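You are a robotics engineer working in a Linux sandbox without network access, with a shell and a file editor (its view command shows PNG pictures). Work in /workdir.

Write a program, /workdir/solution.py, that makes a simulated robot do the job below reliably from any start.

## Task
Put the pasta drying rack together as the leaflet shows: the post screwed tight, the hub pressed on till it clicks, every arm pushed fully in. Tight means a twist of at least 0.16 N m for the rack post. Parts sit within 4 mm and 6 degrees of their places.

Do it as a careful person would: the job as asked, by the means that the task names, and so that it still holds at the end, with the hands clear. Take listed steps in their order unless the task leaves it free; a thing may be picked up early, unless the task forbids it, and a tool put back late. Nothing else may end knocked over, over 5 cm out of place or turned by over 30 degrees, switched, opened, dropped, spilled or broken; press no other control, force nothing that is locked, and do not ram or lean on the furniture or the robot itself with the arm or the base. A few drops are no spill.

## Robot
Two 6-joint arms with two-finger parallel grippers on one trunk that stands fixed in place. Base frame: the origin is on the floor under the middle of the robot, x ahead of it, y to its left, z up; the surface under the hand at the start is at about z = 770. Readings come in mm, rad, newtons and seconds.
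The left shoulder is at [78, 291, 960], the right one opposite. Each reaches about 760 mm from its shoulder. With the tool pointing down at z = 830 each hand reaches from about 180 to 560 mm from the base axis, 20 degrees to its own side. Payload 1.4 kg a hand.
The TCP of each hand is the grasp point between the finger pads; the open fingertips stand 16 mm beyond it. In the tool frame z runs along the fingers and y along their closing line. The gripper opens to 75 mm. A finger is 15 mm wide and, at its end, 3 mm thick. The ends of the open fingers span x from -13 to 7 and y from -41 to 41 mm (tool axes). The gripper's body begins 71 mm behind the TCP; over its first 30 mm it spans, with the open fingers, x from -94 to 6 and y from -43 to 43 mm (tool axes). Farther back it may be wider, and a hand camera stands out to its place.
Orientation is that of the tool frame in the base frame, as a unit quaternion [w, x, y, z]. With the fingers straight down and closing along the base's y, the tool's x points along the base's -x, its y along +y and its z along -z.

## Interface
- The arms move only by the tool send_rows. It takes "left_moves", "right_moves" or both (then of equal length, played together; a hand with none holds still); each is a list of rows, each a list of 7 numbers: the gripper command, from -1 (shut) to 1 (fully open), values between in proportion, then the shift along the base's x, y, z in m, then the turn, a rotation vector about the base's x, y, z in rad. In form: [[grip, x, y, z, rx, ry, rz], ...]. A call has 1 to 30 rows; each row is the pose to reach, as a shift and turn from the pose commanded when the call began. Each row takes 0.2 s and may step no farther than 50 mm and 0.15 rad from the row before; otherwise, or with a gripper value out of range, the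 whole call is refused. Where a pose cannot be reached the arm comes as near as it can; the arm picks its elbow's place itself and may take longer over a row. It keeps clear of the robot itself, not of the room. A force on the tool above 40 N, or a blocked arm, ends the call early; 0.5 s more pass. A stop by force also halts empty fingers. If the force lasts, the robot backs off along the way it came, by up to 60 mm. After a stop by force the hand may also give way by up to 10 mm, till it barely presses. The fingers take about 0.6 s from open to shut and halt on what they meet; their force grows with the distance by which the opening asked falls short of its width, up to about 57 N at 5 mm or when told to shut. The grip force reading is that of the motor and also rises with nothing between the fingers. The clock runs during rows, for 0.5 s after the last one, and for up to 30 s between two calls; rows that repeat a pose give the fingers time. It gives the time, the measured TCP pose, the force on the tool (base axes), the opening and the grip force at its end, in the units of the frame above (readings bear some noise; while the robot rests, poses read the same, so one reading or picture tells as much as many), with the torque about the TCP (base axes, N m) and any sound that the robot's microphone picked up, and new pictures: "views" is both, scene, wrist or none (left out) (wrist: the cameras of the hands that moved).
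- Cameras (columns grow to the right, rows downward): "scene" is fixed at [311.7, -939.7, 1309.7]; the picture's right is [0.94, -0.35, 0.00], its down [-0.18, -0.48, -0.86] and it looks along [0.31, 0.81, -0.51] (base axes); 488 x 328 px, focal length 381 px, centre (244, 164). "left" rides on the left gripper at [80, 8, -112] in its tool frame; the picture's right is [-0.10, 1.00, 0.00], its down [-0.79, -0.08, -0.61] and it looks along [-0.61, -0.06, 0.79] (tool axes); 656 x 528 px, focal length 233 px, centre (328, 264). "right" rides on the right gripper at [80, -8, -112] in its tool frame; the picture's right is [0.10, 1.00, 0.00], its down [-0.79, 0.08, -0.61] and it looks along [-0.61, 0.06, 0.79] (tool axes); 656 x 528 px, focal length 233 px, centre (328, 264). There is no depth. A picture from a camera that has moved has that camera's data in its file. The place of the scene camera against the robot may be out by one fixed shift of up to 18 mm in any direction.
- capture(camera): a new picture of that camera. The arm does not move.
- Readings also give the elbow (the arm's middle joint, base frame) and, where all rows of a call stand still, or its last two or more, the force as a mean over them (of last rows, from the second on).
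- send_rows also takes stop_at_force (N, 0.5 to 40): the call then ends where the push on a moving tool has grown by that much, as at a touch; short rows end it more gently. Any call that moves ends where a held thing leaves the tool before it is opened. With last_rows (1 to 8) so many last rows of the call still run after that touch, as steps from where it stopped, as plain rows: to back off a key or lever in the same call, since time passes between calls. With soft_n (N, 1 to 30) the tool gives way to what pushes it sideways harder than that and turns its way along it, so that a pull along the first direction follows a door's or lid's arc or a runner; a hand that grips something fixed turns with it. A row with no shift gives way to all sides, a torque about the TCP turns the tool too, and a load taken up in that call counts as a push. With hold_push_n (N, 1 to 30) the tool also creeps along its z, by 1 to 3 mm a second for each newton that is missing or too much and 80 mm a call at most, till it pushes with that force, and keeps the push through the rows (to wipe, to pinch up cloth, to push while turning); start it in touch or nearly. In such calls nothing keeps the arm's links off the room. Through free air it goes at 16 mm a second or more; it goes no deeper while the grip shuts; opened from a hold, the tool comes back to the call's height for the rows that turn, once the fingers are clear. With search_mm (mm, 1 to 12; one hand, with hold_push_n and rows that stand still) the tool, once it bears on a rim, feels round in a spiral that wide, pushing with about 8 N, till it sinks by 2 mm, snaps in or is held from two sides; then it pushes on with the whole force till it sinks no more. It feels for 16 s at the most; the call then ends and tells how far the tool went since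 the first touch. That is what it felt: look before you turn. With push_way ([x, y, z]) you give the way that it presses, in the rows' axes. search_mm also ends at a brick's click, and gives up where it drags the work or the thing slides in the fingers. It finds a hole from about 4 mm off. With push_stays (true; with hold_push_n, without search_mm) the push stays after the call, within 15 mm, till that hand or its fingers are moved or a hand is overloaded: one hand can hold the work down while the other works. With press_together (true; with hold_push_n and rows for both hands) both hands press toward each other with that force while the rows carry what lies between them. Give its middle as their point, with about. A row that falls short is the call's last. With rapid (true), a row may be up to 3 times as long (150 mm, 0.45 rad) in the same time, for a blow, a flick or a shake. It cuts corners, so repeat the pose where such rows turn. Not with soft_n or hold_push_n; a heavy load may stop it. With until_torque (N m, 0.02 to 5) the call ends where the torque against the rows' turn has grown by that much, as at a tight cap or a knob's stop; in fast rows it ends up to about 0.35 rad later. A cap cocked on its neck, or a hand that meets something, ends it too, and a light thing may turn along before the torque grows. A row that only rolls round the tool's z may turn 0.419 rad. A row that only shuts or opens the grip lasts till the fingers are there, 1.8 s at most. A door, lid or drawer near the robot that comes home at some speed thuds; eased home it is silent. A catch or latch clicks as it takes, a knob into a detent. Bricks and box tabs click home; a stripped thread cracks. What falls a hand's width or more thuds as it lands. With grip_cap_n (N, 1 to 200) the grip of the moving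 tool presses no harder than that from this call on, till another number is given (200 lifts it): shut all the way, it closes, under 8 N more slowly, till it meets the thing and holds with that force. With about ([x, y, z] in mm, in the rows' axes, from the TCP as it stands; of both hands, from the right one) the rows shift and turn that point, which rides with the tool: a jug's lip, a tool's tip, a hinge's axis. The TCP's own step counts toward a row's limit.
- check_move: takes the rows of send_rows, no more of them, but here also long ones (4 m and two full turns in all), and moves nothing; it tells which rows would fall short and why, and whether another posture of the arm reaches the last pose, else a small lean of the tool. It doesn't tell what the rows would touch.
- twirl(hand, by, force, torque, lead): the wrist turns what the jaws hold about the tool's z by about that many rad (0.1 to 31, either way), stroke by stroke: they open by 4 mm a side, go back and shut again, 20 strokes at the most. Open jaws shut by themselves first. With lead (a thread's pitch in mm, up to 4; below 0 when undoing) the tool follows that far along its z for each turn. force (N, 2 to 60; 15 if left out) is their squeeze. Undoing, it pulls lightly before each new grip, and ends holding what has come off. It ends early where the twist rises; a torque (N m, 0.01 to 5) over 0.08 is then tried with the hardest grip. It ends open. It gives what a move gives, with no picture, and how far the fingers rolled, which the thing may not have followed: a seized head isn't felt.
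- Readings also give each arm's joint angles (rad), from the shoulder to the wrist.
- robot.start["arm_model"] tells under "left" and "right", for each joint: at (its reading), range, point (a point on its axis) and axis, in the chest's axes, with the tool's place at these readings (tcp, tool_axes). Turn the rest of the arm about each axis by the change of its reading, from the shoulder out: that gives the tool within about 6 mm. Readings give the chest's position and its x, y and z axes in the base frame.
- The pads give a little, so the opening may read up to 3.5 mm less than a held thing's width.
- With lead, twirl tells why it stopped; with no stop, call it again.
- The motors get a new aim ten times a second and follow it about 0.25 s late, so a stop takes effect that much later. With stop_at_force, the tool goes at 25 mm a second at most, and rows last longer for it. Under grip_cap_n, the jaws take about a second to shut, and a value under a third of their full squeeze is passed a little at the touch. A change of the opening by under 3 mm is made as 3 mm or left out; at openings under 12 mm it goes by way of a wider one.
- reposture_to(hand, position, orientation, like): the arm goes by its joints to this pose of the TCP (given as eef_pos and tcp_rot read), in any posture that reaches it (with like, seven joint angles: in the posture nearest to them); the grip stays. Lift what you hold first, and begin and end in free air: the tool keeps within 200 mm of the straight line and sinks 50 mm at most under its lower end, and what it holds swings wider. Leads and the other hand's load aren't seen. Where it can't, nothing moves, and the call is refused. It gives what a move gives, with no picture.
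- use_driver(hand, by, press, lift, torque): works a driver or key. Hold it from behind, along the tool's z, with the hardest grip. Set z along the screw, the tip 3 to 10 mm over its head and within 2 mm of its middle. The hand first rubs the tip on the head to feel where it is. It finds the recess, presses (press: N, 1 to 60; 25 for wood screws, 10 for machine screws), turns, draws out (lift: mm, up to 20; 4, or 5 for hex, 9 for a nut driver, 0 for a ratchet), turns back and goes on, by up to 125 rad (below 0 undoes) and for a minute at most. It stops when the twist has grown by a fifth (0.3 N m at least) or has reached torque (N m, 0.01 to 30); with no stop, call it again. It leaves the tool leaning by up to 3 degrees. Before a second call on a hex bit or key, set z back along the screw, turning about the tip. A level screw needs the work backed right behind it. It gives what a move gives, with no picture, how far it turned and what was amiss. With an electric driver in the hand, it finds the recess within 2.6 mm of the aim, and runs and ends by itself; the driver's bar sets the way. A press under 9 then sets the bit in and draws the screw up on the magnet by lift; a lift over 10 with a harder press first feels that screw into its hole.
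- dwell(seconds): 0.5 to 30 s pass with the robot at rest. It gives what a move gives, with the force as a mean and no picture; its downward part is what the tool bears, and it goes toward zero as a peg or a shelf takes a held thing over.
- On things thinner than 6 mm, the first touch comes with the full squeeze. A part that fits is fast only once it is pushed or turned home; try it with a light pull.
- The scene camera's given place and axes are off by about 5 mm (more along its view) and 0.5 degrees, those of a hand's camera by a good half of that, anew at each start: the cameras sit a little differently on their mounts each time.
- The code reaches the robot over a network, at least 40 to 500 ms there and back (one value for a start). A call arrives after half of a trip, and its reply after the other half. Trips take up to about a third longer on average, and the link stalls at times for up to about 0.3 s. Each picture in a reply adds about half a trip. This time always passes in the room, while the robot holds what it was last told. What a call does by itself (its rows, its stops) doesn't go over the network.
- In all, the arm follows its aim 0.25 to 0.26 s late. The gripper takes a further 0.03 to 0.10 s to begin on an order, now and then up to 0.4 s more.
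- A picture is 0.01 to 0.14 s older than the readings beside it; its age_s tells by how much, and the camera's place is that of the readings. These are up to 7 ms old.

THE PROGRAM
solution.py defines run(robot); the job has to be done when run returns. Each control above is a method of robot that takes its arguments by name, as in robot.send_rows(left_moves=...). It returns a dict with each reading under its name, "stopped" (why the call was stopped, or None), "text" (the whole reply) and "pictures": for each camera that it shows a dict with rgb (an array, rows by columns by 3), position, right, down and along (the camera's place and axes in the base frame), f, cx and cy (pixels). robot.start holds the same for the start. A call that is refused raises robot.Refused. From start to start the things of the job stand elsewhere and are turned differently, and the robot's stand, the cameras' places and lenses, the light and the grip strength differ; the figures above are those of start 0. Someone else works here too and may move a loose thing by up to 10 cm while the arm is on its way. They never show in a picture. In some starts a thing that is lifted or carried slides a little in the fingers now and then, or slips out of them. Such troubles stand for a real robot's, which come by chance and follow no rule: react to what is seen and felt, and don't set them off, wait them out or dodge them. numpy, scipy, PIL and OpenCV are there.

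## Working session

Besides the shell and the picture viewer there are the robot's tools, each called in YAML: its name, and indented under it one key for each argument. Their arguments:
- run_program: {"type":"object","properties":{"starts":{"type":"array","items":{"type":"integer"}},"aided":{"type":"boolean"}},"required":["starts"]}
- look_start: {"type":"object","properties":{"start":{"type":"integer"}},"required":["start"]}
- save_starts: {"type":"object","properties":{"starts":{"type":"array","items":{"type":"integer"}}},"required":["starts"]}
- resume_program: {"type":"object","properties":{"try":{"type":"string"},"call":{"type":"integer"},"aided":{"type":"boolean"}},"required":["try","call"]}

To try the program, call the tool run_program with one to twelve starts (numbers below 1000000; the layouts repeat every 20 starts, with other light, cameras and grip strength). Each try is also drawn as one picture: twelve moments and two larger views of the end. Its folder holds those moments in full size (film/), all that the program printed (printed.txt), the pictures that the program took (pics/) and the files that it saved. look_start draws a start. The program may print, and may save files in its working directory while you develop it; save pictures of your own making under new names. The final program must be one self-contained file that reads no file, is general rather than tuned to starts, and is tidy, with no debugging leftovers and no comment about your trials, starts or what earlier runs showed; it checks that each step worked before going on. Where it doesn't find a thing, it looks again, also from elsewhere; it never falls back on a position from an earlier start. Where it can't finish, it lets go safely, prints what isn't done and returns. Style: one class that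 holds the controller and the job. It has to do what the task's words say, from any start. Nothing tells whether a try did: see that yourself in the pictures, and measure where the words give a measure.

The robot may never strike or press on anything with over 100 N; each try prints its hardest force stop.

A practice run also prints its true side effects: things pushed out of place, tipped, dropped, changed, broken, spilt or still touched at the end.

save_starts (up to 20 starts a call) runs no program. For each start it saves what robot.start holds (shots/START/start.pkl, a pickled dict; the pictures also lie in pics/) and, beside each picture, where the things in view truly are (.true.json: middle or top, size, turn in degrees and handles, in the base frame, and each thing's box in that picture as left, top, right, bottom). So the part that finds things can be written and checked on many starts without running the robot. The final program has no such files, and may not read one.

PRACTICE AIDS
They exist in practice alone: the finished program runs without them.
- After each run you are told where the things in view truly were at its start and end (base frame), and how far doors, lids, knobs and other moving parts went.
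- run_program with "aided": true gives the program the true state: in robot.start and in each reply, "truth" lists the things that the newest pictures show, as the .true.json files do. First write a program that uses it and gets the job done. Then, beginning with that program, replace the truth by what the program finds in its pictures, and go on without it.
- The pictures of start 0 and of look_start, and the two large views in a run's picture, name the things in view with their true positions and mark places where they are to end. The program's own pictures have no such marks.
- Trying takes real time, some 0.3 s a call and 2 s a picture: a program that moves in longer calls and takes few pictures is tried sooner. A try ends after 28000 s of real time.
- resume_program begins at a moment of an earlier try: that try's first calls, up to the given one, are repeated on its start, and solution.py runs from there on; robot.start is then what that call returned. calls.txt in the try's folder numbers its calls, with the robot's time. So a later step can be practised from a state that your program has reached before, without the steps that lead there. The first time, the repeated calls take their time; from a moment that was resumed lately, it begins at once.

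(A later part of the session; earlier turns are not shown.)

```bash
cd /workdir; cat src/g_job.py
```

```text
    # ------------------------------------------------------------ picking up and joining

    def close_on(self, hand, width):
        self.set_opening(hand, 0.0)
        if abs(self.gap(hand) - width) > 3.5:
            raise RuntimeError(f"the {hand.name} fingers stand {self.gap(hand):.1f} mm apart instead of {width:.1f}")

    def grasp(self, hand, part, grip):
        """Closes the hand on the part; the grip is the tool's pose in the part."""
        def above(height):
            return shifted(self.pose(part) @ grip, Z * height)

        self.set_opening(hand, part.kind.opening)
        self.travel(hand, above(42))
        self.confirm([hand], [(part, part.kind.loose)], WIDE, [part])
        self.land_within(hand, above(14), -Z, (4, 4))
        self.confirm([hand], [(part, part.kind.loose / 3)], NEAR, [part])
        self.land_within(hand, above(0), -Z, (3, 3))
        self.close_on(hand, part.kind.width)
        self.attach(part, hand)

    def fetch(self, hand, part, grip):
        part.home = part.local
        self.grasp(hand, part, grip)
        self.move(hand, shifted(self.tool(hand), Z * 40))
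        self.confirm([hand], [(part, part.kind.slip)], WIDE, [part])

    def put_down(self, hand):
        """Lays the held part back where it was taken from."""
        part = self.held(hand)
        goal = self.tool(hand, self.solve(hand, self.board.local @ part.home @ inverse(part.local))[0])
        lowest = carry_beads(goal @ part.local, part.kind.beads)[:, 2].min()
        goal = shifted(goal, Z * (carry_beads(self.board.local @ part.home, part.kind.beads)[:, 2].min() - lowest))
        self.travel(hand, shifted(goal, Z * 40))
        self.move(hand, goal, pace=10)
        self.set_opening(hand, part.kind.opening)
        part.parent, part.local, part.troubles = self.board, part.home, 0
        self.move(hand, shifted(self.tool(hand), Z * 45))

    def mouth(self, seat):
        return self.pose(self.owner(seat)) @ seat.mouth

    def owner(self, seat):
        return self.foot if seat is STUD else self.post if seat is TENON else self.hub

    def depth(self, part):
        return -carry(inverse(self.mouth(part.seat)), self.pose(part)[:3, 3])[2]

    def presenting(self, hand, local, mouth, height):
        """The tool's pose that puts a part, held in that way, on the mouth's axis and so far before it."""
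        axes = tool_frame(ZERO, bearing(mouth[:3, 3] - hand.base), 45 * DEG)[:3, :3]
        axes = turn_onto(axes @ local[:3, 2], mouth[:3, 2]) @ axes
        return frame(carry(mouth, Z * height) - axes @ local[:3, 3], axes)

    def suits(self, hand, part, grip, mouth):
        """Whether the hand can take the part by that grip, and bring it to the mouth."""
        tool, room = self.pose(part) @ grip, self.clearance(hand, [part, self.other(hand)], part.kind.opening)
        goals = [self.presenting(hand, inverse(grip), mouth, height) for height in (30, -15)]
        return room(tool) > 0 and self.can_reach(hand, tool, shifted(tool, Z * 40), *goals)

    def rod_grip(self, distance, pitch, sense, lift):
        """The grip on a lying rod so far from its origin, heading along its z (sense 1) or against it."""
        return inverse(rod_frame(ZERO, 0.0)) @ tool_frame(X * distance + Z * lift, 0.0 if sense > 0 else np.pi, pitch * DEG)

    def observe(self, hand, target, stances):
        """Brings a free hand to where its camera sees the target."""
        pose = self.viewpoint(hand, target, stances)
        if pose is None:
            raise RuntimeError(f"the {hand.name} hand finds no place to look from")
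        self.travel(hand, pose)

    def look_at_joint(self, part, share, widths=NEAR):
        """The (part, doubt) pairs and the other terms of a look with both cameras at a part near its seat."""
        return self.hands, [(part, share * part.kind.slip), (self.foot, share * doubt(5, 5, 0, 0, 0, 3))], widths, self.rack() + [part]

    def push(self, hand, forces):
        """Pushes the held part into its seat with each force in turn, and yields its depth after each.

        A hand that holds the rack pushes back, so that the rack doesn't tip.
        """
        part, holder = self.held(hand), self.other(hand)
        mouth, rest = self.mouth(part.seat), self.joints(holder)
        for force in forces:
            joints = self.reach(hand, self.presenting(hand, part.local, mouth, -3 - min(self.depth(part), part.seat.depth)))
            lead = self.give(hand, joints, -force * mouth[:3, 2], point=part.local[:3, 3])
            tracks = [(hand, [self.neutral(hand, joints) + hand.landing.fix + lead] * 2)]
            if holder.hold:
                tracks.append((holder, [rest + self.give(holder, rest, 0.8 * force * mouth[:3, 2])] * 2))
            if not self.play(*tracks, may_stop=True):
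                return
            yield self.depth(part)

    def ease(self, hand):
        self.relax(*[one for one in self.hands if one is hand or one.hold])

    def enter(self, hand, seat, forces, stances=()):
        """Lines the held part up with the seat and starts it in, with no more than the given forces."""
        part = self.held(hand)
        part.seat = seat

        def before(height, aside=ZERO):
            return self.presenting(hand, part.local, self.mouth(seat) @ frame(aside), height)

        self.travel(hand, before(30))
        if stances:
            self.observe(self.other(hand), self.mouth(seat)[:3, 3], stances)
        self.confirm(*self.look_at_joint(part, 1.0, WIDE))
        self.land(hand, before(16), -self.mouth(seat)[:3, 2])
        for aside in [ZERO] * 3 + [1.2 * heading(angle * DEG) for angle in (0, 180, 90, 270)]:
            way = -self.mouth(seat)[:3, 2]
            self.land(hand, before(5, aside), way)
            planned = self.tool(hand, self.reach(hand, before(5)))
            self.confirm(*self.look_at_joint(part, 0.4))
            if length(before(5)[:3, 3] - planned[:3, 3]) > 4:
                continue
            self.land(hand, before(1, aside), way, beyond=3.5)
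            if any(depth > 3.5 for depth in self.push(hand, forces)):
                return
            self.ease(hand)
            self.move(hand, before(10))
        raise RuntimeError(f"the {part.name} does not go into its seat")

    def release(self, hand):
        """Leaves the held part in its seat, and draws the hand back."""
        part = self.held(hand)
        self.ease(hand)
        self.attach(part, self.owner(part.seat))
        self.set_opening(hand, part.kind.opening + 10)
        self.withdraw(hand, 55)

    # ------------------------------------------------------------ turning the rack

    def centre(self):
        return self.pose(self.foot)[:3, 3]

    def around(self, hold, yaw, shift=ZERO):
        return tool_frame(self.centre() + shift + Z * hold.height, yaw, hold.pitch)

    def span(self, hand, hold, shift=ZERO):
        """The yaws, in rising order, at which the hand can hold the rack."""
        room, middle, yaws = self.clearance(hand, [self.foot, self.post, self.hub]), bearing(self.centre() - hand.base), []
        for angles in (range(0, 75, 5), range(-5, -75, -5)):
            for yaw in middle + np.array(angles) * DEG:
                pose = self.around(hold, yaw, shift)
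                if room(pose) < 5 or not self.can_reach(hand, pose, spare=0.25):
                    break
                yaws.append(yaw)
        if len(yaws) < 3:
            raise RuntimeError(f"the {hand.name} hand has no room to turn the rack")
        return sorted(yaws)

    def swing(self, hand, start, yaw, shift=ZERO, **wrench):
        """Swings the tool from a pose round the post till it is at the yaw, and shifts it on the way."""
        angle, arm = wrap(yaw - yaw_of(start)), (start[:3, 3] - self.centre()) * [1, 1, 0]
        arm = arm - start[:3, 1] * (arm @ start[:3, 1])
        shares = np.linspace(0, 1, int(abs(angle) / (7.4 * DEG)) + 2)[1:]
        poses = [nudged(start, np.r_[turn(Z * angle * share) @ arm - arm + shift * share, Z * angle * share]) for share in shares]
        self.move(hand, *poses, pace=60, **wrench)

    def see_rack(self, hands):
        self.confirm(hands, [(self.foot, doubt(4, 4, 0, 0, 0, 5 * self.hub.fast))], WIDE, self.rack())

    def take_hold(self, hand, hold, yaw):
        """Closes the hand on the rack at that yaw."""
        self.set_opening(hand, 62.0)
        if not hand.hold:
            entries = [self.around(hold, one) for one in sorted(self.span(hand, hold), key=lambda one: abs(one - yaw))]
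            entries = [shifted(pose, -50 * pose[:3, 2]) for pose in entries]
            self.travel(hand, next((pose for pose in entries if self.can_reach(hand, pose)), entries[0]))
            self.see_rack([hand])
            self.move(hand, self.around(hold, yaw_of(self.tool(hand))), pace=15)
        hand.hold, hand.landing = hold, None
        self.swing(hand, self.around(hold, yaw_of(self.tool(hand))), yaw)
        self.see_rack([hand])
        self.land_within(hand, self.around(hold, yaw), self.tool(hand)[:3, 2], hold.tolerance)
        self.close_on(hand, hold.width)

    def stroke(self, hand, yaw, shift):
        """Turns the post clockwise till the hand is at the yaw, leading it aside by the shift, and returns the twist that it met.

        Once the post is tight the foot turns along, and while it does, it slides freely.
        """
        hold, before = hand.hold, self.tool(hand)
        wrench = dict(force=Z * hold.lift + shift / 25, torque=-Z * FOOT_TORQUE) if self.post.fast else dict(force=-Z * 1.5)
        self.swing(hand, before, yaw, shift, **wrench)
        twist = -self.twist(hand)
        self.relax(hand)
        if self.post.fast or twist > TIGHT:
            after = self.tool(hand)
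            self.foot.local = nudged(self.foot.local, np.r_[after[:2, 3] - before[:2, 3], ZERO, wrap(yaw_of(after) - yaw_of(before))])
        return twist

    def let_go(self, hand):
        if hand.hold:
            self.set_opening(hand, 70.0)
            hand.hold = None
            self.withdraw(hand, 55)

    def retire(self, hand):
        self.let_go(hand)
        self.park(hand)

    def place_for_rack(self, cost):
        """The cheapest place to which the foot can slide without leaving the board or meeting anything."""
        free = cv2.dilate(self.board.area, np.ones((9, 9), np.uint8))
        loose = [carry_beads(self.pose(part), part.kind.beads) for part in self.known() if part.parent is self.board and part is not self.foot]
        for ball in np.vstack(loose + self.board.cradles):
            cv2.circle(free, cells_of(ball[:3]).round().astype(int).tolist(), int(ball[3] / CELL) + 1, 0, -1)
        room = cv2.distanceTransform(free, cv2.DIST_L2, 5) * CELL
        least = np.min([sample(room, cells_of(self.centre() + share * (PLAN - self.centre()))) for share in (0.3, 0.55, 0.8, 1)], axis=0)
        reaches = [np.linalg.norm(PLAN[..., :2] - hand.base[:2], axis=2) for hand in self.hands]
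        total = cost(*reaches) + 5 * np.maximum(FOOT_RADIUS + 8 - least, 0)
        return PLAN[np.unravel_index(total.argmin(), total.shape)] + Z * self.level()

    def walk(self, goal):
        """Moves the rack by turning it with the hand's middle led toward the goal, stroke by stroke."""
        hand = self.by_distance((self.centre() + goal) / 2)[0]
        for _ in range(8):
            way = goal - self.centre()
            if length(way) < 16:
                break
            self.retire(self.other(hand))
            shift = way / np.ceil(length(way) / 65)
            self.take_hold(hand, POST_HOLD, self.span(hand, POST_HOLD)[-1])
            self.stroke(hand, self.span(hand, POST_HOLD, shift)[2], shift)
        self.let_go(hand)

    # ------------------------------------------------------------ the steps of the leaflet

    def need(self, *parts):
        if any(part.lost for part in parts):
            raise RuntimeError(f"the {next(part for part in parts if part.lost).name} has not been found")

    def carrier(self, part, seat, grips):
        """The hand that holds the part; if none does yet, the nearest that has a suitable grip fetches it."""
        if part.parent is self.board:
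            choices = ((hand, grip) for hand in self.by_distance(self.centre()) for grip in grips(hand))
            hand, grip = next((pair for pair in choices if self.suits(pair[0], part, pair[1], self.mouth(seat))), (None, None))
            if hand is None:
                raise RuntimeError(f"no hand can take the {part.name} as it lies")
            self.retire(self.other(hand))
            self.fetch(hand, part, grip)
        return part.parent

    def stand_post(self):
        self.need(self.foot, self.post)
        hand = self.carrier(self.post, STUD, lambda hand: [self.rod_grip(distance, pitch, 1, 0.0)
                                                           for pitch in (90, 86, 82) for distance in (88, 80, 96)])
        self.enter(hand, STUD, (1, 2, 3, 4), STUD_STANCES)
        for depth in self.push(hand, (3, 5, 7, 9)):
            if depth > 8:
                break
        self.ease(hand)
        self.confirm(*self.look_at_joint(self.post, 0.4))
        if not self.is_in_seat(self.post):
            raise RuntimeError("the post has not gone onto the stud")
        self.post.parent, self.post.local = self.foot, STUD.mouth @ frame(-Z * THREAD_START)
        self.set_opening(hand, 34.0)
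        hand.hold = POST_HOLD

    def screw_post(self):
        self.need(self.foot)
        hand = self.by_distance(self.centre())[0]
        place = self.centre() + 10 * heading(bearing(hand.base - self.centre()))
        self.retire(self.other(hand))
        for _ in range(24):
            yaws = self.span(hand, POST_HOLD)
            self.take_hold(hand, POST_HOLD, yaws[-1])
            twist = self.stroke(hand, yaws[1], np.clip(place - self.centre(), -10, 10))
            self.post.local = frame(Z * max(POST_SEAT, self.post.local[2, 3] - 0.4))
            if twist > TIGHT:
                break
        else:
            raise RuntimeError("the post does not tighten")
        self.set_opening(hand, 62.0)
        self.swing(hand, self.tool(hand), yaws[-1])
        self.observe(self.other(hand), self.mouth(STUD)[:3, 3], STUD_STANCES)
        self.confirm([self.other(hand)], [(self.foot, doubt(5, 5)), (self.post, doubt(z=2))], WIDE)
        if self.depth(self.post) < STUD.depth - 1.5:
            raise RuntimeError("the post is not yet down on the foot")
        self.post.local, self.post.fast = frame(Z * POST_SEAT), True

    def seat_hub(self):
        """The hub takes a firm push, which an arm can give only near its shoulder, so the rack is first brought there."""
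        self.need(self.foot, self.hub)
        if self.hub.parent is self.board:
            self.walk(self.place_for_rack(lambda *reaches: np.abs(np.minimum(*reaches) - PRESS_REACH) + 0.3 * np.maximum(*reaches)))
        hand = self.carrier(self.hub, TENON, lambda hand: [
            inverse(self.pose(self.hub)) @ self.facing(hand, carry(self.pose(self.hub), Z * KNOB_GRIP), (0, 0, pitch), outward)
            for pitch in (56, 48, 40, 30) for outward in (0, -20, 20)])
        self.enter(hand, TENON, (1.5, 3, 5), TENON_STANCES)
        self.press_hub(hand)

    def press_hub(self, hand):
        self.heard = ""
        for _ in self.push(hand, np.arange(6, 33, 2)):
            if self.heard:
                break
        self.release(hand)
        self.hub.local = frame(Z * self.hub.local[2, 3], turn(Z * bearing(self.hub.local[:3, 0])))
        self.confirm(self.hands, [(self.hub, doubt(0, 0, 2, 0, 0, 3)), (self.foot, doubt(3, 3))], WIDE, self.rack())
        if not self.heard or self.depth(self.hub) < TENON.depth - 1.5:
            raise RuntimeError("the hub has not clicked home")
        self.hub.local[2, 3], self.hub.fast = POST_SHOULDER, True

    def press_hub_again(self):
        """Presses a hub that is on the tenon but not home, with the steepest grip that the hand has there."""
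        self.need(self.foot)
        hand = self.by_distance(self.centre())[0]
        yaw = bearing(self.centre() - hand.base)
        holds = [Record(**{**vars(KNOB_HOLD), "pitch": pitch * DEG}) for pitch in range(66, 30, -3)]
        self.observe(self.other(hand), self.mouth(TENON)[:3, 3], TENON_STANCES)
        self.take_hold(hand, KNOB_HOLD, yaw)
        self.take_hold(hand, next((hold for hold in holds if self.can_reach(hand, self.around(hold, yaw))), KNOB_HOLD), yaw)
        hand.hold, hand.landing = None, Record(fix=np.zeros(6))
        self.attach(self.hub, hand)
        self.press_hub(hand)

    def place_rack(self):
        """Brings the rack to where both hands reach it well, and where its arms won't hang over the loose ones."""
        self.need(self.foot)
        lying = [self.middle(arm) for arm in self.arms if not arm.lost]
        nearest = np.min([np.linalg.norm(PLAN[..., :2] - place[:2], axis=2) for place in lying], axis=0, initial=1000)
        goal = self.place_for_rack(lambda *reaches: np.maximum(*reaches) + 2 * np.maximum(WORK_REACH - np.minimum(*reaches), 0)
                                   + np.maximum(HUB_FLAT + ARM_LENGTH - ARM_DEPTH - nearest, 0))
        self.walk(goal)
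        self.work_place = goal

    def toward(self, hand):
        """The direction from the rack in which the hand works at the hub."""
        return bearing(hand.base - self.centre()) - hand.side * OUTWARD

    def open_holes(self):
        """The holes that may be filled next: one cross is finished before the other is begun."""
        filled = [arm.seat for arm in self.arms if arm.parent is self.hub]
        free = [hole for hole in HOLES if hole not in filled]
        return [hole for hole in free if filled and hole.cross == filled[0].cross] or free

    def bring_hole(self, hand, holes):
        """Has the other hand turn the rack till one of the holes faces this hand, and keep hold of it."""
        def ahead(hole):
            return (bearing(self.mouth(hole)[:3, 2]) - self.toward(hand) + 15 * DEG) % (2 * np.pi) - 15 * DEG

        holder = self.other(hand)
        self.retire(hand)
        for _ in range(8):
            hole, yaws = min(holes, key=ahead), self.span(holder, KNOB_HOLD)
            steady = np.clip(wrap(self.toward(holder) + np.pi), yaws[0], yaws[-1])
            if ahead(hole) > 9 * DEG:
                self.take_hold(holder, KNOB_HOLD, min(steady + ahead(hole), yaws[-1]))
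                shift = np.clip(self.work_place - self.centre(), -12, 12)
                self.stroke(holder, max(yaw_of(self.tool(holder)) - ahead(hole), yaws[0]), shift)
                self.see_rack([holder])
            elif holder.hold and holder.opening == 0 and abs(yaw_of(self.tool(holder)) - steady) < 12 * DEG:
                return hole
            else:
                self.take_hold(holder, KNOB_HOLD, steady)
                self.relax(holder)
        raise RuntimeError("the rack does not turn as it should")

    def choose_arm(self):
        """The loose arm nearest to the rack that a hand can take and bring to the hub, with that hand and its grip."""
        lying = [arm for arm in self.arms if arm.parent is self.board and not arm.lost]
        lying.sort(key=lambda arm: level_distance(self.middle(arm), self.centre()) + 200 * bool(self.by_distance(self.middle(arm))[0].hold))
        for rank, pitch, arm in product((0, 1), (45, 52, 38), lying):
            hand = self.by_distance(self.middle(arm))[rank]
            grip = self.rod_grip(ARM_GRIP, pitch, -1, max(4.0, 17.5 - self.middle(arm)[2] + self.level()))
            mouth = frame(self.pose(self.hub)[:3, 3], turn(Z * self.toward(hand))) @ HOLES[0].mouth
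            for _ in range(2):
                arm.local = arm.local @ frame(Z * ARM_LENGTH, turn(X * np.pi))
                if self.suits(hand, arm, grip, mouth):
                    return arm, hand, grip
        raise RuntimeError("no hand can take a loose arm as it lies" if lying else "an arm has not been found")

    def fit_arm(self):
        self.need(self.foot)
        arm = next((arm for arm in self.arms if arm.parent in self.hands), None)
        arm, hand, grip = (arm, arm.parent, None) if arm else self.choose_arm()
        hole = self.bring_hole(hand, self.open_holes())
        if arm.parent is self.board:
            self.fetch(hand, arm, grip)
        self.enter(hand, hole, (3, 6, 8.5, 10))
        self.push_arm(hand)

    def push_arm(self, hand):
        arm, last = self.held(hand), 0.0
        for force, depth in zip(ARM_FORCES, self.push(hand, ARM_FORCES)):
            if force >= 11 and depth > ARM_DEPTH - 1 and depth < last + 0.5:
                break
            last = depth
        self.release(hand)
        self.confirm(self.hands, [(arm, doubt(2, 1, 2, 1, 1.5)), (self.foot, doubt(3, 3, 0, 0, 0, 2))], WIDE, self.rack())
        if self.depth(arm) < ARM_DEPTH - 1.3:
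            raise RuntimeError(f"the {arm.name} is not fully in")
        arm.fast = True

    def push_arm_again(self):
        self.need(self.foot)
        arm = next(arm for arm in self.arms if arm.parent is self.hub and not arm.fast)
        hand = min(self.hands, key=lambda hand: (bearing(self.mouth(arm.seat)[:3, 2]) - self.toward(hand) + 15 * DEG) % (2 * np.pi))
        self.bring_hole(hand, [arm.seat])
        self.grasp(hand, arm, self.rod_grip(ARM_GRIP, 45, -1, 4.0))
        self.push_arm(hand)

    def inspect(self):
        """Lets go of the finished rack and checks every arm once more with both cameras."""
        for hand in self.hands:
            self.let_go(hand)
        for hand in self.hands:
            self.observe(hand, self.mouth(TENON)[:3, 3], RACK_STANCES)
        self.see_rack(self.hands)
        unseen = self.look(self.hands, [(self.foot, doubt(1, 1, 0, 0, 0, 1))] + [(arm, doubt(1, 1, 2, 1, 1)) for arm in self.arms])
        for arm in self.arms:
            arm.fast = arm in unseen or self.depth(arm) > ARM_DEPTH - 3
        self.inspected = all(arm.fast for arm in self.arms)

    # ------------------------------------------------------------ the whole job

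    def next_step(self):
        if self.board.area is None:
            return self.survey
        if not self.post.fast:
            return self.screw_post if self.post.parent is self.foot else self.stand_post
        if not self.hub.fast:
            return self.press_hub_again if self.hub.parent is self.post else self.seat_hub
        if self.work_place is None:
            return self.place_rack
        if any(arm.parent is self.hub and not arm.fast for arm in self.arms):
            return self.push_arm_again
        if not all(arm.fast for arm in self.arms):
            return self.fit_arm
        return None if self.inspected else self.inspect

    def recover(self, keep=True):
        """After a setback: takes both hands off the work, and looks for what has been lost."""
        for hand in self.hands:
            part = self.held(hand)
            if part and self.gap(hand) < part.kind.width - 4:
                self.attach(part, self.board)
                part.lost, part.troubles = True, 0
            elif part and part.seat and self.is_in_seat(part):
                self.release(hand)
        for hand in sorted(self.hands, key=lambda hand: bool(hand.hold)):
            part = self.held(hand)
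            if part:
                part.troubles += 1
                if part.troubles > 1 or not keep:
                    self.put_down(hand)
            elif not hand.hold:
                self.set_opening(hand, max(hand.opening, self.gap(hand) + 20 * (hand.opening == 0), 38.0))
            self.retire(hand)
        if keep:
            self.search()

    def is_in_seat(self, part):
        x, y, z = carry(inverse(self.mouth(part.seat)), self.pose(part)[:3, 3])
        return np.hypot(x, y) < 6 and -30 < z < -3.5

    def run(self):
        setbacks, shaken = 0, False
        while self.next_step() and setbacks < MOST_SETBACKS:
            try:
                if shaken:
                    shaken = False
                    self.recover()
                self.next_step()()
            except (RuntimeError, self.robot.Refused) as trouble:
                print(f"Setback: {trouble}.")
                setbacks, shaken = setbacks + 1, True
        self.finish()

    def finish(self):
        """Leaves both hands empty and clear, and tells how far the job has come."""
        for _ in range(3):
            try:
                self.recover(keep=False)
                break
            except (RuntimeError, self.robot.Refused) as trouble:
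                print(f"Setback while letting go: {trouble}.")
        undone = [part.name for part in self.parts[1:] if not part.fast]
        print("Not fitted: " + ", ".join(undone) + "." if undone else "The rack is put together.")
```

```bash
cd /workdir; cat src/e_ctl.py
```

```text
# ---------------------------------------------------------------- the controller and the job

BOARD_LEVEL = 779.0
ROOM = 35.0                                                       # the clearance that a travelling hand tries to keep
MISREAD = np.repeat([0.3, 3.5], 3) * DEG                          # how far a joint may be from its reading
PLAY = 0.4 * DEG                                                  # how far a joint may differ from its corrected reading
CLEAR, SURE, FAINT = 0.7, 0.62, 0.35                              # shares of an outline that must be found
WIDE, NEAR = (14, 9, 6, 4, 2.5, 2), (6, 4, 2.5, 2)                # bands in which edges are sought

# A stance is (distance before a target, height over it, pitch in degrees).
OVERVIEWS = [((550, 320), (80, 230, 74)), ((500, -10), (110, 240, 70)), ((580, 95), (150, 120, 45))]
SEARCH_STANCES = [(80, 200, 72), (130, 200, 62), (180, 200, 55), (120, 300, 55), (200, 300, 45)]
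STUD_STANCES = [(90, 66, 40), (120, 75, 35), (160, 90, 30)]
TENON_STANCES = [(130, 7, 25), (160, 15, 30), (200, 20, 25)]
RACK_STANCES = [(110, 70, 45), (160, 70, 45), (200, 70, 35)]

# The holds by which the rack is turned, with their height over the board and the pull that lightens it.
POST_HOLD = Record(height=100.0, pitch=15 * DEG, width=27.0, lift=3.0, tolerance=(5, 20))
KNOB_HOLD = Record(height=POST_SEAT + POST_SHOULDER + KNOB_GRIP + 1, pitch=40 * DEG, width=26.4, lift=4.5, tolerance=(4, 3))
FOOT_TORQUE = 1.0                                                 # N m with which the foot turns on the board
TIGHT = 0.6                                                       # N m: far more than is asked, and than friction can feign
PRESS_REACH, WORK_REACH = 455.0, 495.0                            # from the nearer shoulder: for the hub, for the arms
ARM_GRIP = 97.5                                                   # from an arm's nose
ARM_FORCES = (10, 10, 10, 11, 11, 12, 12, 13, 13, 13)
MOST_SETBACKS = 20
OUTWARD = 8 * DEG                                                 # how far the hands at the hub lean apart


class RackBuilder:
    """Controls both arms and does the job. A setback is raised as a RuntimeError, and the step is then tried anew.

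    Each part has a parent (the board, a hand or another part) and its local pose in that parent. An arm's true joints
    are its readings, plus an offset found at the outset, plus the slack that its last picture showed.
    """

    def __init__(self, robot):
        self.robot, self.now, self.heard = robot, robot.start, ""
        self.hands = [self.make_hand(index, name, side) for index, (name, side) in enumerate((("left", 1), ("right", -1)))]
        self.board = Record(name="board", parent=None, local=frame(Z * BOARD_LEVEL), kind=Record(middle=ZERO), area=None, cradles=[])
        names = ["foot", "post", "hub"] + [f"arm {k + 1}" for k in range(8)]
        self.parts = [Record(name=name, kind=KINDS[name.split()[0]], parent=self.board, local=None, lost=True,
                             fast=False, seat=None, home=None, troubles=0) for name in names]
        self.foot, self.post, self.hub, *self.arms = self.parts
        self.work_place, self.inspected = None, False

    def make_hand(self, index, name, side):
        chest = frame(self.now["chest position"], axes_from(*self.now["chest axes"]))
        chain = make_chain(self.now["arm_model"][name], chest)
        tool = pose_from(self.now[name + "_eef_pos"], self.now[name + "_tcp_rot"])
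        plumb = solve(chain, tool_frame(chain.points[0] + [300, 0, 100], 0.0, np.pi / 2), chain.at, chain.low, chain.high)[0]
        return Record(name=name, index=index, side=side, chain=chain, base=chain.points[0], plumb=plumb,
                      mount=inverse(tool) @ make_view(self.now["pictures"][name]).pose, offset=np.zeros(6), shift=ZERO,
                      slack=np.zeros(6), aim=None, adrift=True, landing=None, opening=75.0, hold=None)

    def set_offset(self, hand, offset):
        """The wrist's offsets turn the tool, but the readings are gauged to be right at the TCP when it hangs plumb."""
        hand.offset = offset
        hand.shift = (forward(hand.chain, hand.plumb) - forward(hand.chain, hand.plumb + offset * np.repeat([0, 1], 3)))[:3, 3]

    # ------------------------------------------------------------ where things are

    def call(self, control, **arguments):
        self.now = getattr(self.robot, control)(**arguments)
        self.heard += "".join(line for line in self.now["text"].splitlines() if line.startswith("heard"))

    def joints(self, hand):
        """The joint readings, sharpened by the finer reading of the tool's pose."""
        coarse = np.array(self.now[hand.name + "_joint angles"])[JOINTS]
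        tool = pose_from(self.now[hand.name + "_eef_pos"], self.now[hand.name + "_tcp_rot"])
        weight = np.array([8, 8, 8, 1000, 1000, 1000.0])
        miss = step_between(forward(hand.chain, coarse), tool) * weight
        slopes = jacobian(hand.chain, coarse) * weight[:, None]
        return coarse + np.linalg.solve(slopes.T @ slopes + 1500 ** 2 * np.eye(6), slopes.T @ miss)

    def tool(self, hand, joints=None, slack=None):
        joints, slack = self.joints(hand) if joints is None else joints, hand.slack if slack is None else slack
        return shifted(forward(hand.chain, joints + hand.offset + slack), hand.shift)

    def gap(self, hand):
        return self.now[hand.name + "_finger_gap"]

    def other(self, hand):
        return self.hands[1 - hand.index]

    def by_distance(self, place):
        return sorted(self.hands, key=lambda hand: level_distance(hand.base, place))

    def pose(self, thing, tools=None):
        if thing in self.hands:
            return self.tool(thing) if tools is None else tools[thing.index]
        return thing.local if thing.parent is None else self.pose(thing.parent, tools) @ thing.local

    def middle(self, part):
        return carry(self.pose(part), part.kind.middle)

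    def level(self):
        return self.board.local[2, 3]

    def attach(self, part, parent):
        part.local, part.parent = inverse(self.pose(parent)) @ self.pose(part), parent

    def held(self, hand):
        return next((part for part in self.parts if part.parent is hand), None)

    def rides_on(self, part, thing):
        return part is thing or part in self.parts and self.rides_on(part.parent, thing)

    def known(self):
        lost = [part for part in self.parts if part.lost]
        return [part for part in self.parts if not any(self.rides_on(part, other) for other in lost)]

    def rack(self):
        """The foot with all that has been put onto it."""
        return [part for part in self.parts if self.rides_on(part, self.foot)]

    # ------------------------------------------------------------ reach and room

    def solve(self, hand, pose, seed=None):
        """The joint readings at which the tool comes nearest to the pose, and by how many mm it misses."""
        error = hand.offset + hand.slack
        seed = self.joints(hand) if seed is None else seed
        joints, miss = solve(hand.chain, shifted(pose, -hand.shift), seed + error, hand.chain.low + error, hand.chain.high + error)
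        return joints - error, miss

    def reach(self, hand, pose, seed=None):
        joints, miss = self.solve(hand, pose, seed)
        if miss > 6:
            raise RuntimeError(f"the {hand.name} hand cannot reach {pose[:3, 3].round()}")
        return joints

    def clearance(self, hand, spare=(), opening=None):
        """A function that tells how far the hand and its load, at a tool pose, stay from all but the spared things."""
        load, other = self.held(hand), self.other(hand)
        own = [hand_beads(load.kind.width if load else opening or hand.opening)]
        own = np.vstack(own + [carry_beads(load.local, load.kind.beads)] if load else own)
        others = np.vstack([carry_beads(self.pose(part), part.kind.beads) for part in self.known() if part not in (load, *spare)]
                           + [carry_beads(self.tool(other), hand_beads(other.opening) + [0, 0, 0, 15])] * (other not in spare)
                           + [beads(0, [hand.base])])

        def room(tool):
            balls = carry_beads(tool, own)
            return min(gaps_between(balls, others).min(), (balls[:, 2] - balls[:, 3]).min() - self.level())
        return room

    def can_reach(self, hand, *poses, spare=0.1):
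        """Whether the hand reaches the poses with so much of the elbow's bend to spare."""
        return all(miss < 1.5 and joints[2] > STRAIGHTEST + spare for joints, miss in (self.solve(hand, pose) for pose in poses))

    def facing(self, hand, target, stance, outward=0.0):
        """The tool's pose in a stance toward the target, swung by so many degrees away from the other hand."""
        distance, height, pitch = stance
        yaw = bearing(target - hand.base) - hand.side * outward * DEG
        return tool_frame(target - distance * heading(yaw) + Z * height, yaw, pitch * DEG)

    def viewpoint(self, hand, target, stances):
        """The first pose in one of the stances toward the target that the hand reaches with room to spare, or None."""
        room = self.clearance(hand)
        poses = (self.facing(hand, target, stance, outward) for stance in stances for outward in (15, 30, 0, 45))
        return next((pose for pose in poses if room(pose) > 15 and self.can_reach(hand, pose)), None)

    # ------------------------------------------------------------ moves

    def take_command(self, hand):
        """Gives the arm an aim that is known exactly: the pose in which it stands."""
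        hand.aim = np.clip(self.joints(hand), hand.chain.low, hand.chain.high)
        pose = forward(hand.chain, hand.aim)
        try:
            self.call("reposture_to", hand=hand.name, position=pose[:3, 3].tolist(), like=np.insert(hand.aim, 2, 0).tolist(),
                      orientation=np.roll(Rotation.from_matrix(pose[:3, :3]).as_quat(), 1).tolist())
            hand.adrift = False
        except self.robot.Refused:
            hand.adrift = True

    def play(self, *tracks, may_stop=False, **options):
        """Plays (hand, joint aims) tracks of equal length together, adding rows wherever a step is too long."""
        tracks = [(hand, np.clip([hand.aim, *aims], hand.chain.low, hand.chain.high)) for hand, aims in tracks]
        marks, times = np.arange(len(tracks[0][1])), []
        for k in marks[:-1]:
            steps = [step_between(forward(hand.chain, aims[k]), forward(hand.chain, aims[k + 1])) for hand, aims in tracks]
            pieces = int(max(max(length(step[:3]) / 44, length(step[3:]) / 0.135) for step in steps)) + 1
            times += list(k + np.arange(1, pieces + 1) / pieces)
        for first in range(0, len(times), 30):
            moves = {}
            for hand, aims in tracks:
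                start = forward(hand.chain, hand.aim)
                rows = np.column_stack([np.interp(times[first:first + 30], marks, column) for column in aims.T])
                steps = np.array([step_between(start, forward(hand.chain, row)) for row in rows]) / [1000, 1000, 1000, 1, 1, 1]
                moves[hand.name + "_moves"] = np.insert(steps, 0, hand.opening / 37.5 - 1, axis=1).tolist()
                hand.aim = rows[-1]
            self.call("send_rows", **moves, **options)
            trouble = self.now["stopped"] or ("out of reach" in self.now["text"] and "a row was out of reach")
            if trouble:
                for hand, _ in tracks:
                    self.take_command(hand)
                if may_stop:
                    return False
                raise RuntimeError(trouble)
        return True

    def set_opening(self, hand, opening):
        if opening != hand.opening:
            hand.opening = opening
            self.play((hand, [hand.aim]))

    def give(self, hand, joints, force=ZERO, torque=ZERO, point=ZERO):
        """How far the joints give when the hand exerts a force (N) at a point of the tool, and a torque (N m)."""
        return jacobian(hand.chain, joints + hand.offset, point).T @ np.r_[force / 1000, torque] / STIFFNESS

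    def twist(self, hand):
        """The torque about the upright through the TCP that the strain in the joints stands for."""
        joints = self.joints(hand)
        likely = np.array([0.004, 0.004, 0.004, 0.3, 0.3, 2.0])
        slopes = jacobian(hand.chain, joints + hand.offset).T * likely / (STIFFNESS * DEAD_BAND)[:, None]
        return likely[5] * np.linalg.solve(slopes.T @ slopes + np.eye(6), slopes.T @ ((hand.aim - joints) / DEAD_BAND))[5]

    def neutral(self, hand, joints):
        """The aim at which the joints would rest there under the hand's load, were there no friction."""
        load = self.held(hand)
        return joints + self.give(hand, joints, Z * load.kind.weight, point=carry(load.local, load.kind.middle)) if load else joints

    def relax(self, *hands):
        self.play(*[(hand, [self.neutral(hand, self.joints(hand))] * 2) for hand in hands])

    def follow(self, hand, path, **wrench):
        """Takes the joints along the path, leading each by its dead band while it moves."""
        reached, lead, aims = self.joints(hand), np.zeros(6), []
        for joints in path:
            moving = np.abs(joints - reached) > 0.15 * DEG
            lead, reached = np.where(moving, np.sign(joints - reached), lead), np.where(moving, joints, reached)
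            aims.append(self.neutral(hand, joints) + lead * DEAD_BAND + self.give(hand, joints, **wrench))
        self.play((hand, aims + [aims[-1]] * 2 + [self.neutral(hand, path[-1])]))

    def move(self, hand, *poses, pace=25.0, **wrench):
        """Takes the tool through the poses in straight lines, as far as it reaches."""
        path, start = [self.joints(hand)], self.tool(hand)
        for end in poses:
            for pose in poses_between(start, end, pace):
                path.append(self.solve(hand, pose, path[-1])[0])
            start = end
        self.follow(hand, path[1:-1] + [(path[-2] + path[-1]) / 2, path[-1]], **wrench)

    def withdraw(self, hand, distance):
        tool = self.tool(hand)
        self.move(hand, shifted(tool, -distance * tool[:3, 2]))

    def travel(self, hand, goal):
        """Takes the tool to the goal by the shortest way that keeps clear of the parts and of the other hand."""
        if hand.adrift:
            self.take_command(hand)
        hand.landing, room = None, self.clearance(hand)
        nodes = [self.joints(hand), self.reach(hand, goal)]
        for joints, pose in zip(list(nodes), (self.tool(hand), goal)):
            back = 90 * unit((hand.base - pose[:3, 3]) * [1, 1, 0])
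            up = Z * max(60.0, self.level() + 300 - pose[2, 3])
            nodes += [self.solve(hand, shifted(pose, shift), joints)[0] for shift in (Z * 70, up, back + Z * 40, back + up)]
        nodes.append(self.solve(hand, self.resting(hand))[0])

        def leg(start, end):
            step = step_between(self.tool(hand, nodes[start]), self.tool(hand, nodes[end]))
            count = int(max(length(step[:3]) / 32, length(step[3:]) / 0.12, np.abs(nodes[end] - nodes[start]).max() / 0.15)) + 1
            return np.linspace(nodes[start], nodes[end], count + 1)

        costs, least = np.zeros((2, len(nodes), len(nodes)))
        for start, end in zip(*np.triu_indices(len(nodes), 1)):
            rooms = np.array([room(self.tool(hand, joints)) for joints in leg(start, end)])
            costs[start, end] = len(rooms) + np.sum((np.maximum(ROOM - rooms, 0) / 6) ** 2)
            least[start, end] = least[end, start] = rooms.min()
        following = shortest_path(costs, directed=False, indices=1, return_predecessors=True)[1]
        path, start = [], 0
        while start != 1:
            if least[start, following[start]] < min(3, room(self.tool(hand)), room(goal)) - 3:
                raise RuntimeError(f"the {hand.name} hand has no clear way to {goal[:3, 3].round()}")
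            path += list(leg(start, following[start]))
            start = following[start]
        self.follow(hand, path[1:-1] + [(path[-2] + path[-1]) / 2, path[-1]])

    def resting(self, hand):
        return tool_frame(np.array([330, hand.side * 380, self.level() + 230]), 0.0, 65 * DEG)

    def park(self, hand):
        if length(self.tool(hand)[:3, 3] - self.resting(hand)[:3, 3]) > 40:
            self.travel(hand, self.resting(hand))

    def land(self, hand, goal, way, beyond=0.0):
        """Runs up to the goal along the way, and beyond it, with every joint sliding so that friction acts alike each time.

        What the joints fall short of a goal in free air is made up for in the landings that follow.
        """
        start = self.joints(hand)
        there, past = (self.reach(hand, shifted(goal, way * distance)) for distance in (0, beyond))
        run_up = there - self.solve(hand, shifted(goal, -15 * way), there)[0]
        gain = 0.6 if hand.landing else 1.0
        hand.landing = hand.landing or Record(sides=np.where(run_up < -0.3 * DEG, -1.0, 1.0), fix=np.zeros(6))
        sides = hand.landing.sides
        back = there - sides * np.maximum(np.abs(run_up), np.repeat([0.8, 1.6], 3) * DEG)
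        aims = [self.neutral(hand, start + (back - start) * share) + np.sign(back - start) * DEAD_BAND for share in (0.5, 1, 1, 1)]
        aims += [self.neutral(hand, joints) + sides * DEAD_BAND for joints in [*np.linspace(back, there, 5), (there + past) / 2, past, past]]
        self.play((hand, aims + hand.landing.fix))
        if not beyond:
            hand.landing.fix = hand.landing.fix + gain * (past - self.joints(hand))

    def land_within(self, hand, goal, way, tolerance):
        """Lands up to three times, till the TCP is within the (level, upright) tolerance of the goal."""
        for _ in range(3):
            miss = self.tool(hand)[:3, 3] - goal[:3, 3]
            if length(miss[:2]) > tolerance[0] or abs(miss[2]) > tolerance[1]:
                self.land(hand, goal, way)
```

```bash
cd /workdir; cat src/f_see.py; cat src/z_dev.py
```

```text
    # ------------------------------------------------------------ seeing

    def shoot(self, *hands):
        """New pictures from these hands, with the state of both hands at that moment."""
        self.play(*[(hand, [hand.aim]) for hand in hands], views="wrist")
        return Record(views=[(hand, make_view(self.now["pictures"][hand.name])) for hand in hands],
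                      joints=[self.joints(hand) for hand in self.hands], slack=[hand.slack for hand in self.hands],
                      grippers=[gripper_shape(self.gap(hand)) for hand in self.hands])

    def tools_at(self, moment):
        return [self.tool(*state) for state in zip(self.hands, moment.joints, moment.slack)]

    def camera_at(self, moment):
        hand = moment.views[0][0]
        return self.tools_at(moment)[hand.index] @ hand.mount

    def adjust(self, moments, measured, loose, widths, play=PLAY, misread=0.0):
        """Fits the joints and the loose (thing, doubt) pairs to the edges of the measured parts.

        Nothing changes until the result's accept() is called.
        """
        parts = measured + [part for part in self.known() if part not in measured]
        shots = [(k, hand, view) for k, moment in enumerate(moments) for hand, view in moment.views]
        spread = np.zeros((1 + len(moments), 2, 6))
        spread[0] = misread
        for k, hand, _ in shots:
            spread[1 + k, hand.index] = play
        spread = np.vstack([spread.reshape(-1, 6)] + [amount for _, amount in loose])
        state = np.vstack([hand.offset for hand in self.hands] + [moment.slack for moment in moments] + [np.zeros((len(loose), 6))])
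        free, before = spread > 0, [thing.local for thing, _ in loose]

        def apply(x):
            values = state.copy()
            values[free] = x
            values = iter(values)
            for hand in self.hands:
                self.set_offset(hand, next(values))
            for moment in moments:
                moment.slack = [next(values), next(values)]
            for (thing, _), local in zip(loose, before):
                thing.local = varied(local, next(values), thing.kind.middle)

        def place(x):
            apply(x)
            tools = [self.tools_at(moment) for moment in moments]
            return np.array([inverse(tools[k][hand.index] @ hand.mount) @ np.array([self.pose(part, tools[k]) for part in parts] + tools[k])
                             for k, hand, _ in shots])

        shapes = [[part.kind.shape for part in parts] + moments[k].grippers for k, _, _ in shots]
        result = fit([view for _, _, view in shots], shapes, len(measured), place, spread[free], widths, state[free])
        apply(state[free])
        result.accept = lambda: apply(result.x)
        return result

    def look(self, hands, loose, widths=NEAR, measured=None):
        """Measures the loose (part, doubt) pairs in new pictures, and returns those parts that it didn't recognise.

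        Until the first of them matches, it is also tried from the edges of its doubt. A part's sides match wherever
        it has slid along its axis, so one whose ends are not found is sought along it.
        """
        moment, measured, (subject, amount) = self.shoot(*hands), measured or self.known(), loose[0]
        families = np.array([[self.rides_on(part, thing) for part in measured] for thing, _ in loose])
        steps = [np.zeros(6)] + [far * step for far in (3, -3, 7, -7) for step in np.diag(amount)[[5, 4, 3, 0, 1]] if step.any()]
        local, best = subject.local, self.adjust([moment], measured, loose, widths)
        for step in steps:
            if share_found(best, families)[0] < CLEAR:
                subject.local = varied(local, step, subject.kind.middle)
                result = self.adjust([moment], measured, [(thing, 2 * spread) for thing, spread in loose], WIDE)
                if share_found(result, families)[0] > share_found(best, families)[0] + 0.03:
                    best = result
        subject.local = local
        if share_found(best, families)[0] > FAINT:
            best.accept()
            for part, amount in loose:
                index = measured.index(part)
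                if amount[2] > 0.6 and best.ends_matched[index] < 0.6 * best.ends_shown[index] + 2 and self.slide_to_ends(moment, part):
                    best = self.adjust([moment], measured, loose, NEAR)
                    best.accept()
            for hand in hands:
                hand.slack = moment.slack[hand.index]
        return [thing for (thing, _), share in zip(loose, share_found(best, families)) if share <= FAINT]

    def slide_to_ends(self, moment, part):
        """Moves the part along its axis to where its outline fits best, and tells whether that is another place."""
        local, shifts, scores = part.local, np.arange(-44, 45, 2.0) if part.kind.lies else np.arange(-8, 9, 2.0), []
        for shift in shifts:
            part.local = local @ frame(Z * shift)
            result = self.adjust([moment], [part], [(part, doubt(z=1))], (4, 2), 0.0)
            scores.append(result.ends_matched[0] - 0.4 * result.ends_shown[0] - 0.4 * (result.shown - result.matched)[0] - 2 * bool(shift))
        shift = shifts[np.argmax(scores)]
        part.local = local @ frame(Z * shift)
        return shift != 0

    def confirm(self, hands, loose, widths=NEAR, measured=None):
        """Looks, and gives a part up as lost if it is neither seen in its place nor in a hand."""
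        for part in self.look(hands, loose, widths, measured):
            part.lost = part.parent is self.board
            raise RuntimeError(f"the {part.name} is not seen where it should be")

    def plan_at(self, moment, height):
        hand, view = moment.views[0]
        return plan_of(view, self.camera_at(moment), self.tools_at(moment)[hand.index], moment.grippers[hand.index], self.level() + height)

    def is_taken(self, part):
        """Whether the part would lie mostly inside another one."""
        others = [carry_beads(self.pose(other), other.kind.beads) for other in self.known() if other is not part]
        return bool(others) and np.mean(gaps_between(carry_beads(self.pose(part), part.kind.beads), np.vstack(others)).min(axis=1) < 0) > 0.4

    def sight(self, moment, part):
        """Poses in which the lost part's outline fits a patch of its stuff in the picture, each with the share that fits."""
        kind, last, slack, sightings = part.kind, part.local, moment.slack, []
        plan = self.plan_at(moment, kind.height)
        for _, place, yaw in find_patches(plan, kind)[:10] if plan else []:
            for angle in yaw + np.array(kind.yaws) * DEG:
                part.local = rod_frame(place + Z * kind.height, angle) @ frame(-kind.middle) if kind.lies else frame(place, turn(Z * angle))
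                if not self.is_taken(part):
                    result = self.adjust([moment], [part], [(part, 2 * kind.loose)], WIDE, 0.7 * PLAY)
                    result.accept()
                    sightings.append((share_found(result, [1]), part.local))
                    moment.slack = slack
        part.local = last
        return sightings

    def spot_lost(self, moments):
        for kind in KINDS.values():
            lost = [part for part in self.parts if part.lost and part.kind is kind]
            sightings = [one for moment in moments for one in self.sight(moment, lost[0])] if lost else []
            for share, local in sorted(sightings, key=lambda one: -one[0]):
                if lost and share > SURE:
                    part, last = lost[0], lost[0].local
                    part.local = local
                    if self.is_taken(part):
                        part.local = last
                    else:
                        lost.pop(0).lost = False

    def calibrate_mount(self, hand, moments):
        """Finds how the camera sits on the hand from the outline of the open fingers."""
        views = [view for moment in moments for owner, view in moment.views if owner is hand]
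        result = fit(views, [[OPEN_FINGERS]] * len(views), 1, lambda x: np.array([[inverse(nudged(hand.mount, x))]] * len(views)),
                     doubt(2.5, 2.5, 2.5, 0.25, 0.25, 0.25), WIDE)
        hand.mount = nudged(hand.mount, result.x)

    def calibrate_roughly(self, moments):
        """Finds the joints' offsets with which the rays to the landmarks of the room meet."""
        landmarks = [find_landmarks(view, moment.grippers[hand.index], inverse(hand.mount))
                     for moment in moments for hand, view in moment.views]
        pairs = [(a, b, shared_rays(landmarks[a], landmarks[b])) for a, b in combinations(range(len(moments)), 2)]

        def misses(guess):
            for hand, offset in zip(self.hands, guess.reshape(2, 6)):
                self.set_offset(hand, offset)
            cameras = [self.camera_at(moment) for moment in moments]
            return np.concatenate([ray_misses(cameras[a], cameras[b], rays) for a, b, rays in pairs])

        offsets = np.zeros(12)
        for scale in np.geomspace(10, 0.5, 12):
            offsets = settle(misses, offsets, np.tile(MISREAD, 2), 0.5, [scale] * 3, 1.0)[0]
        misses(offsets)

    def calibrate_finely(self, moments):
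        """Finds the parts in the pictures, and fits them and the joints' offsets to all the pictures at once."""
        self.spot_lost(moments)
        loose = [(part, part.kind.loose) for part in self.known()] + [(self.board, doubt(z=3))]
        if self.known():
            self.adjust(moments, self.known(), loose, WIDE, 0.7 * PLAY, MISREAD).accept()

    def survey(self):
        """Looks over the work area with both hands, corrects their cameras and joints by it, and finds the parts."""
        moments = []
        for hand in self.hands:
            self.take_command(hand)
        for hand in self.hands:
            for (x, y), stance in OVERVIEWS:
                self.travel(hand, self.facing(hand, np.array([x, hand.side * y, self.level()]), stance))
                moments.append(self.shoot(hand))
            self.park(hand)
            self.calibrate_mount(hand, moments)
        self.calibrate_roughly(moments)
        for _ in range(2):
            self.calibrate_finely(moments)
        self.board.area = board_area([self.plan_at(moment, 0) for moment in moments])
        self.board.cradles = [carry_beads(self.pose(part), part.kind.beads + [0, 0, 0, 12]) for part in self.known() if part.kind.lies]

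    def search(self):
        """Looks for the lost parts, first where they were last and then all over the work area."""
        targets = [self.middle(part) for part in self.parts if part.lost and part.local is not None]
        targets += [np.array([x, side * y, 0.0]) for (x, y), _ in OVERVIEWS for side in (-1, 1)]
        for target in targets:
            for hand in self.by_distance(target):
                if not any(part.lost for part in self.parts):
                    return
                pose = self.viewpoint(hand, np.r_[target[:2], self.level()], SEARCH_STANCES)
                if pose is not None and not self.held(hand):
                    self.travel(hand, pose)
                    self.take_stock(self.shoot(hand))
                    self.park(hand)

    def take_stock(self, moment):
        """Checks the loose parts that the picture shows well, and looks in it for the lost ones."""
        parts = self.known()
        if parts:
            result = self.adjust([moment], parts, [], WIDE)
            result.accept()
            for part, shown, matched in zip(parts, result.shown, result.matched):
                part.lost = part.parent is self.board and shown > 30 and matched < 0.2 * shown
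        self.spot_lost([moment])


# ---------------------------------------------------------------- development harness
import pickle, time, traceback
np.set_printoptions(precision=2, suppress=True, linewidth=220, formatter={'float': lambda v: f'{round(v, 2) + 0:g}'})
STD = ('stops so far', 't:', 'left_', 'right_', 'chest', 'left joints', 'right joints')


class Dev(RackBuilder):
    n = 0

    def call(self, control, **a):
        super().call(control, **a)
        self.n += 1
        o = self.now
        extra = [l for l in o['text'].split('\n') if not l.startswith(STD)]
        if control != 'capture' and (extra or o['stopped']):
            print(f'  [{self.n}] t={o["t"]}', control, o['stopped'], extra)

    def save(self, name):
        pickle.dump({k: v for k, v in self.__dict__.items() if k not in ('robot',)}, open(name + '.snap', 'wb'))

    @classmethod
    def restore(cls, robot, path):
        s = cls.__new__(cls)
        s.__dict__.update(pickle.load(open(path, 'rb')))
        s.robot = robot
        if robot is not None:
            s.now = robot.start
        for part in s.parts:
            part.kind = KINDS[part.name.split()[0]]
            part.seat = part.seat and next(x for x in [STUD, TENON] + HOLES if x.name == part.seat.name)
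        for hand in s.hands:
            if not hasattr(hand, 'landing'):
                hand.landing = None
            if not hasattr(hand, 'plumb'):
                hand.shift, c = ZERO, hand.chain
                hand.plumb = solve(c, tool_frame(c.points[0] + [300, 0, 100], 0.0, np.pi / 2), c.at, c.low, c.high)[0]
            hand.hold = hand.hold and (POST_HOLD if hand.hold.height < 200 else KNOB_HOLD)
        return s

    def calibrate_roughly(self, moments):
        self.moments = moments
        self.save('survey')
        del self.moments
        super().calibrate_roughly(moments)

    def report(self):
        print('level', round(self.level(), 1), 'offsets', [h.offset / DEG for h in self.hands])
        print(' '.join(f'{p.name[0]}:' + ('lost' if p.lost else ','.join(f'{v:.0f}' for v in self.middle(p))) for p in self.parts))

    def next_step(self):
        step = super().next_step()
        if step is None:
            return None

        def logged():
            print(f'== {step.__name__} call {self.n} t {self.now["t"]}', 'rack', None if self.foot.local is None else self.centre())
            self.save(f'c{self.n:04d}_{step.__name__}')
            try:
                step()
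            except RuntimeError:
                print('   ', [f'{f.name}:{f.lineno}' for f in traceback.extract_tb(__import__('sys').exc_info()[2])][1:], 'call', self.n)
                raise
            if step.__name__ == 'survey':
                self.report()
        return logged

    def adjust(self, moments, measured, loose, *a, **k):
        r = super().adjust(moments, measured, loose, *a, **k)
        self.fits.append((r, measured))
        return r

    fits = []

    def shoot(self, *hands):
        m = super().shoot(*hands)
        if self.pending:
            self.spec = self.pending
            self.pending = None
            self.save(f'l{self.n:04d}')
        return m

    pending = None

    def look(self, hands, loose, widths=NEAR, measured=None):
        self.pending = (hands, loose, widths, measured)
        before = [self.pose(p) for p, _ in loose]
        locs = [p.local for p, _ in loose]
        del self.fits[:]
        out = super().look(hands, loose, widths, measured)
        txt = ''
        for (p, _), l0 in list(zip(loose, locs))[:3]:
            r, m = max(((r, m) for r, m in self.fits if len(m) > 1 or len(self.fits[0][1]) == 1), key=lambda f: share_found(f[0], np.array([self.rides_on(q, p) for q in f[1]])))
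            sh = share_found(r, np.array([self.rides_on(q, p) for q in m]))
            d = inverse(l0) @ p.local
            txt += f' {p.name}:{sh:.2f} e{r.ends_matched[m.index(p)]:.0f}/{r.ends_shown[m.index(p)]:.0f} {np.r_[carry(d, p.kind.middle) - p.kind.middle, turn_of(d[:3, :3]) / DEG].round(1)}'
            if p.seat is not None and p.parent is not self.board and self.owner(p.seat) in self.known():
                q = inverse(self.mouth(p.seat)) @ self.pose(p)
                txt += f' AT {q[:3, 3].round(1)} tilt {(q[:2, 2] / DEG).round(1)}'
        print(f'  [{self.n}] look', ''.join(h.name[0] for h in hands), f'x{len(self.fits)}', txt, 'slack', [round(float(np.abs(h.slack).max() / DEG), 1) for h in hands], 'LOST' if out else '')
        return out

    def land(self, hand, goal, way, beyond=0.0):
        super().land(hand, goal, way, beyond)
        print(f'  [{self.n}] land', hand.name[0], (self.tool(hand)[:3, 3] - goal[:3, 3] - way * beyond).round(1))

    def push(self, hand, forces):
        out = []
        try:
            for f, d in zip(forces, super().push(hand, forces)):
                out.append(f'{f}:{d:.1f}')
                yield d
        finally:
            print(f'  [{self.n}] push', ' '.join(out))

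    def stroke(self, hand, yaw, shift):
        y0, c0 = yaw_of(self.tool(hand)), self.centre()
        tw = super().stroke(hand, yaw, shift)
        print(f'  [{self.n}] stroke {hand.name[0]} {y0 / DEG:.0f}->{yaw / DEG:.0f} got {yaw_of(self.tool(hand)) / DEG:.0f} twist {tw:.2f} shift {shift[:2].round()} moved {(self.centre() - c0)[:2].round()} at {self.centre()[:2].round()}')
        return tw

    def twist(self, hand):
        self.strained = (hand.aim - self.joints(hand)) / DEG
        return super().twist(hand)
```

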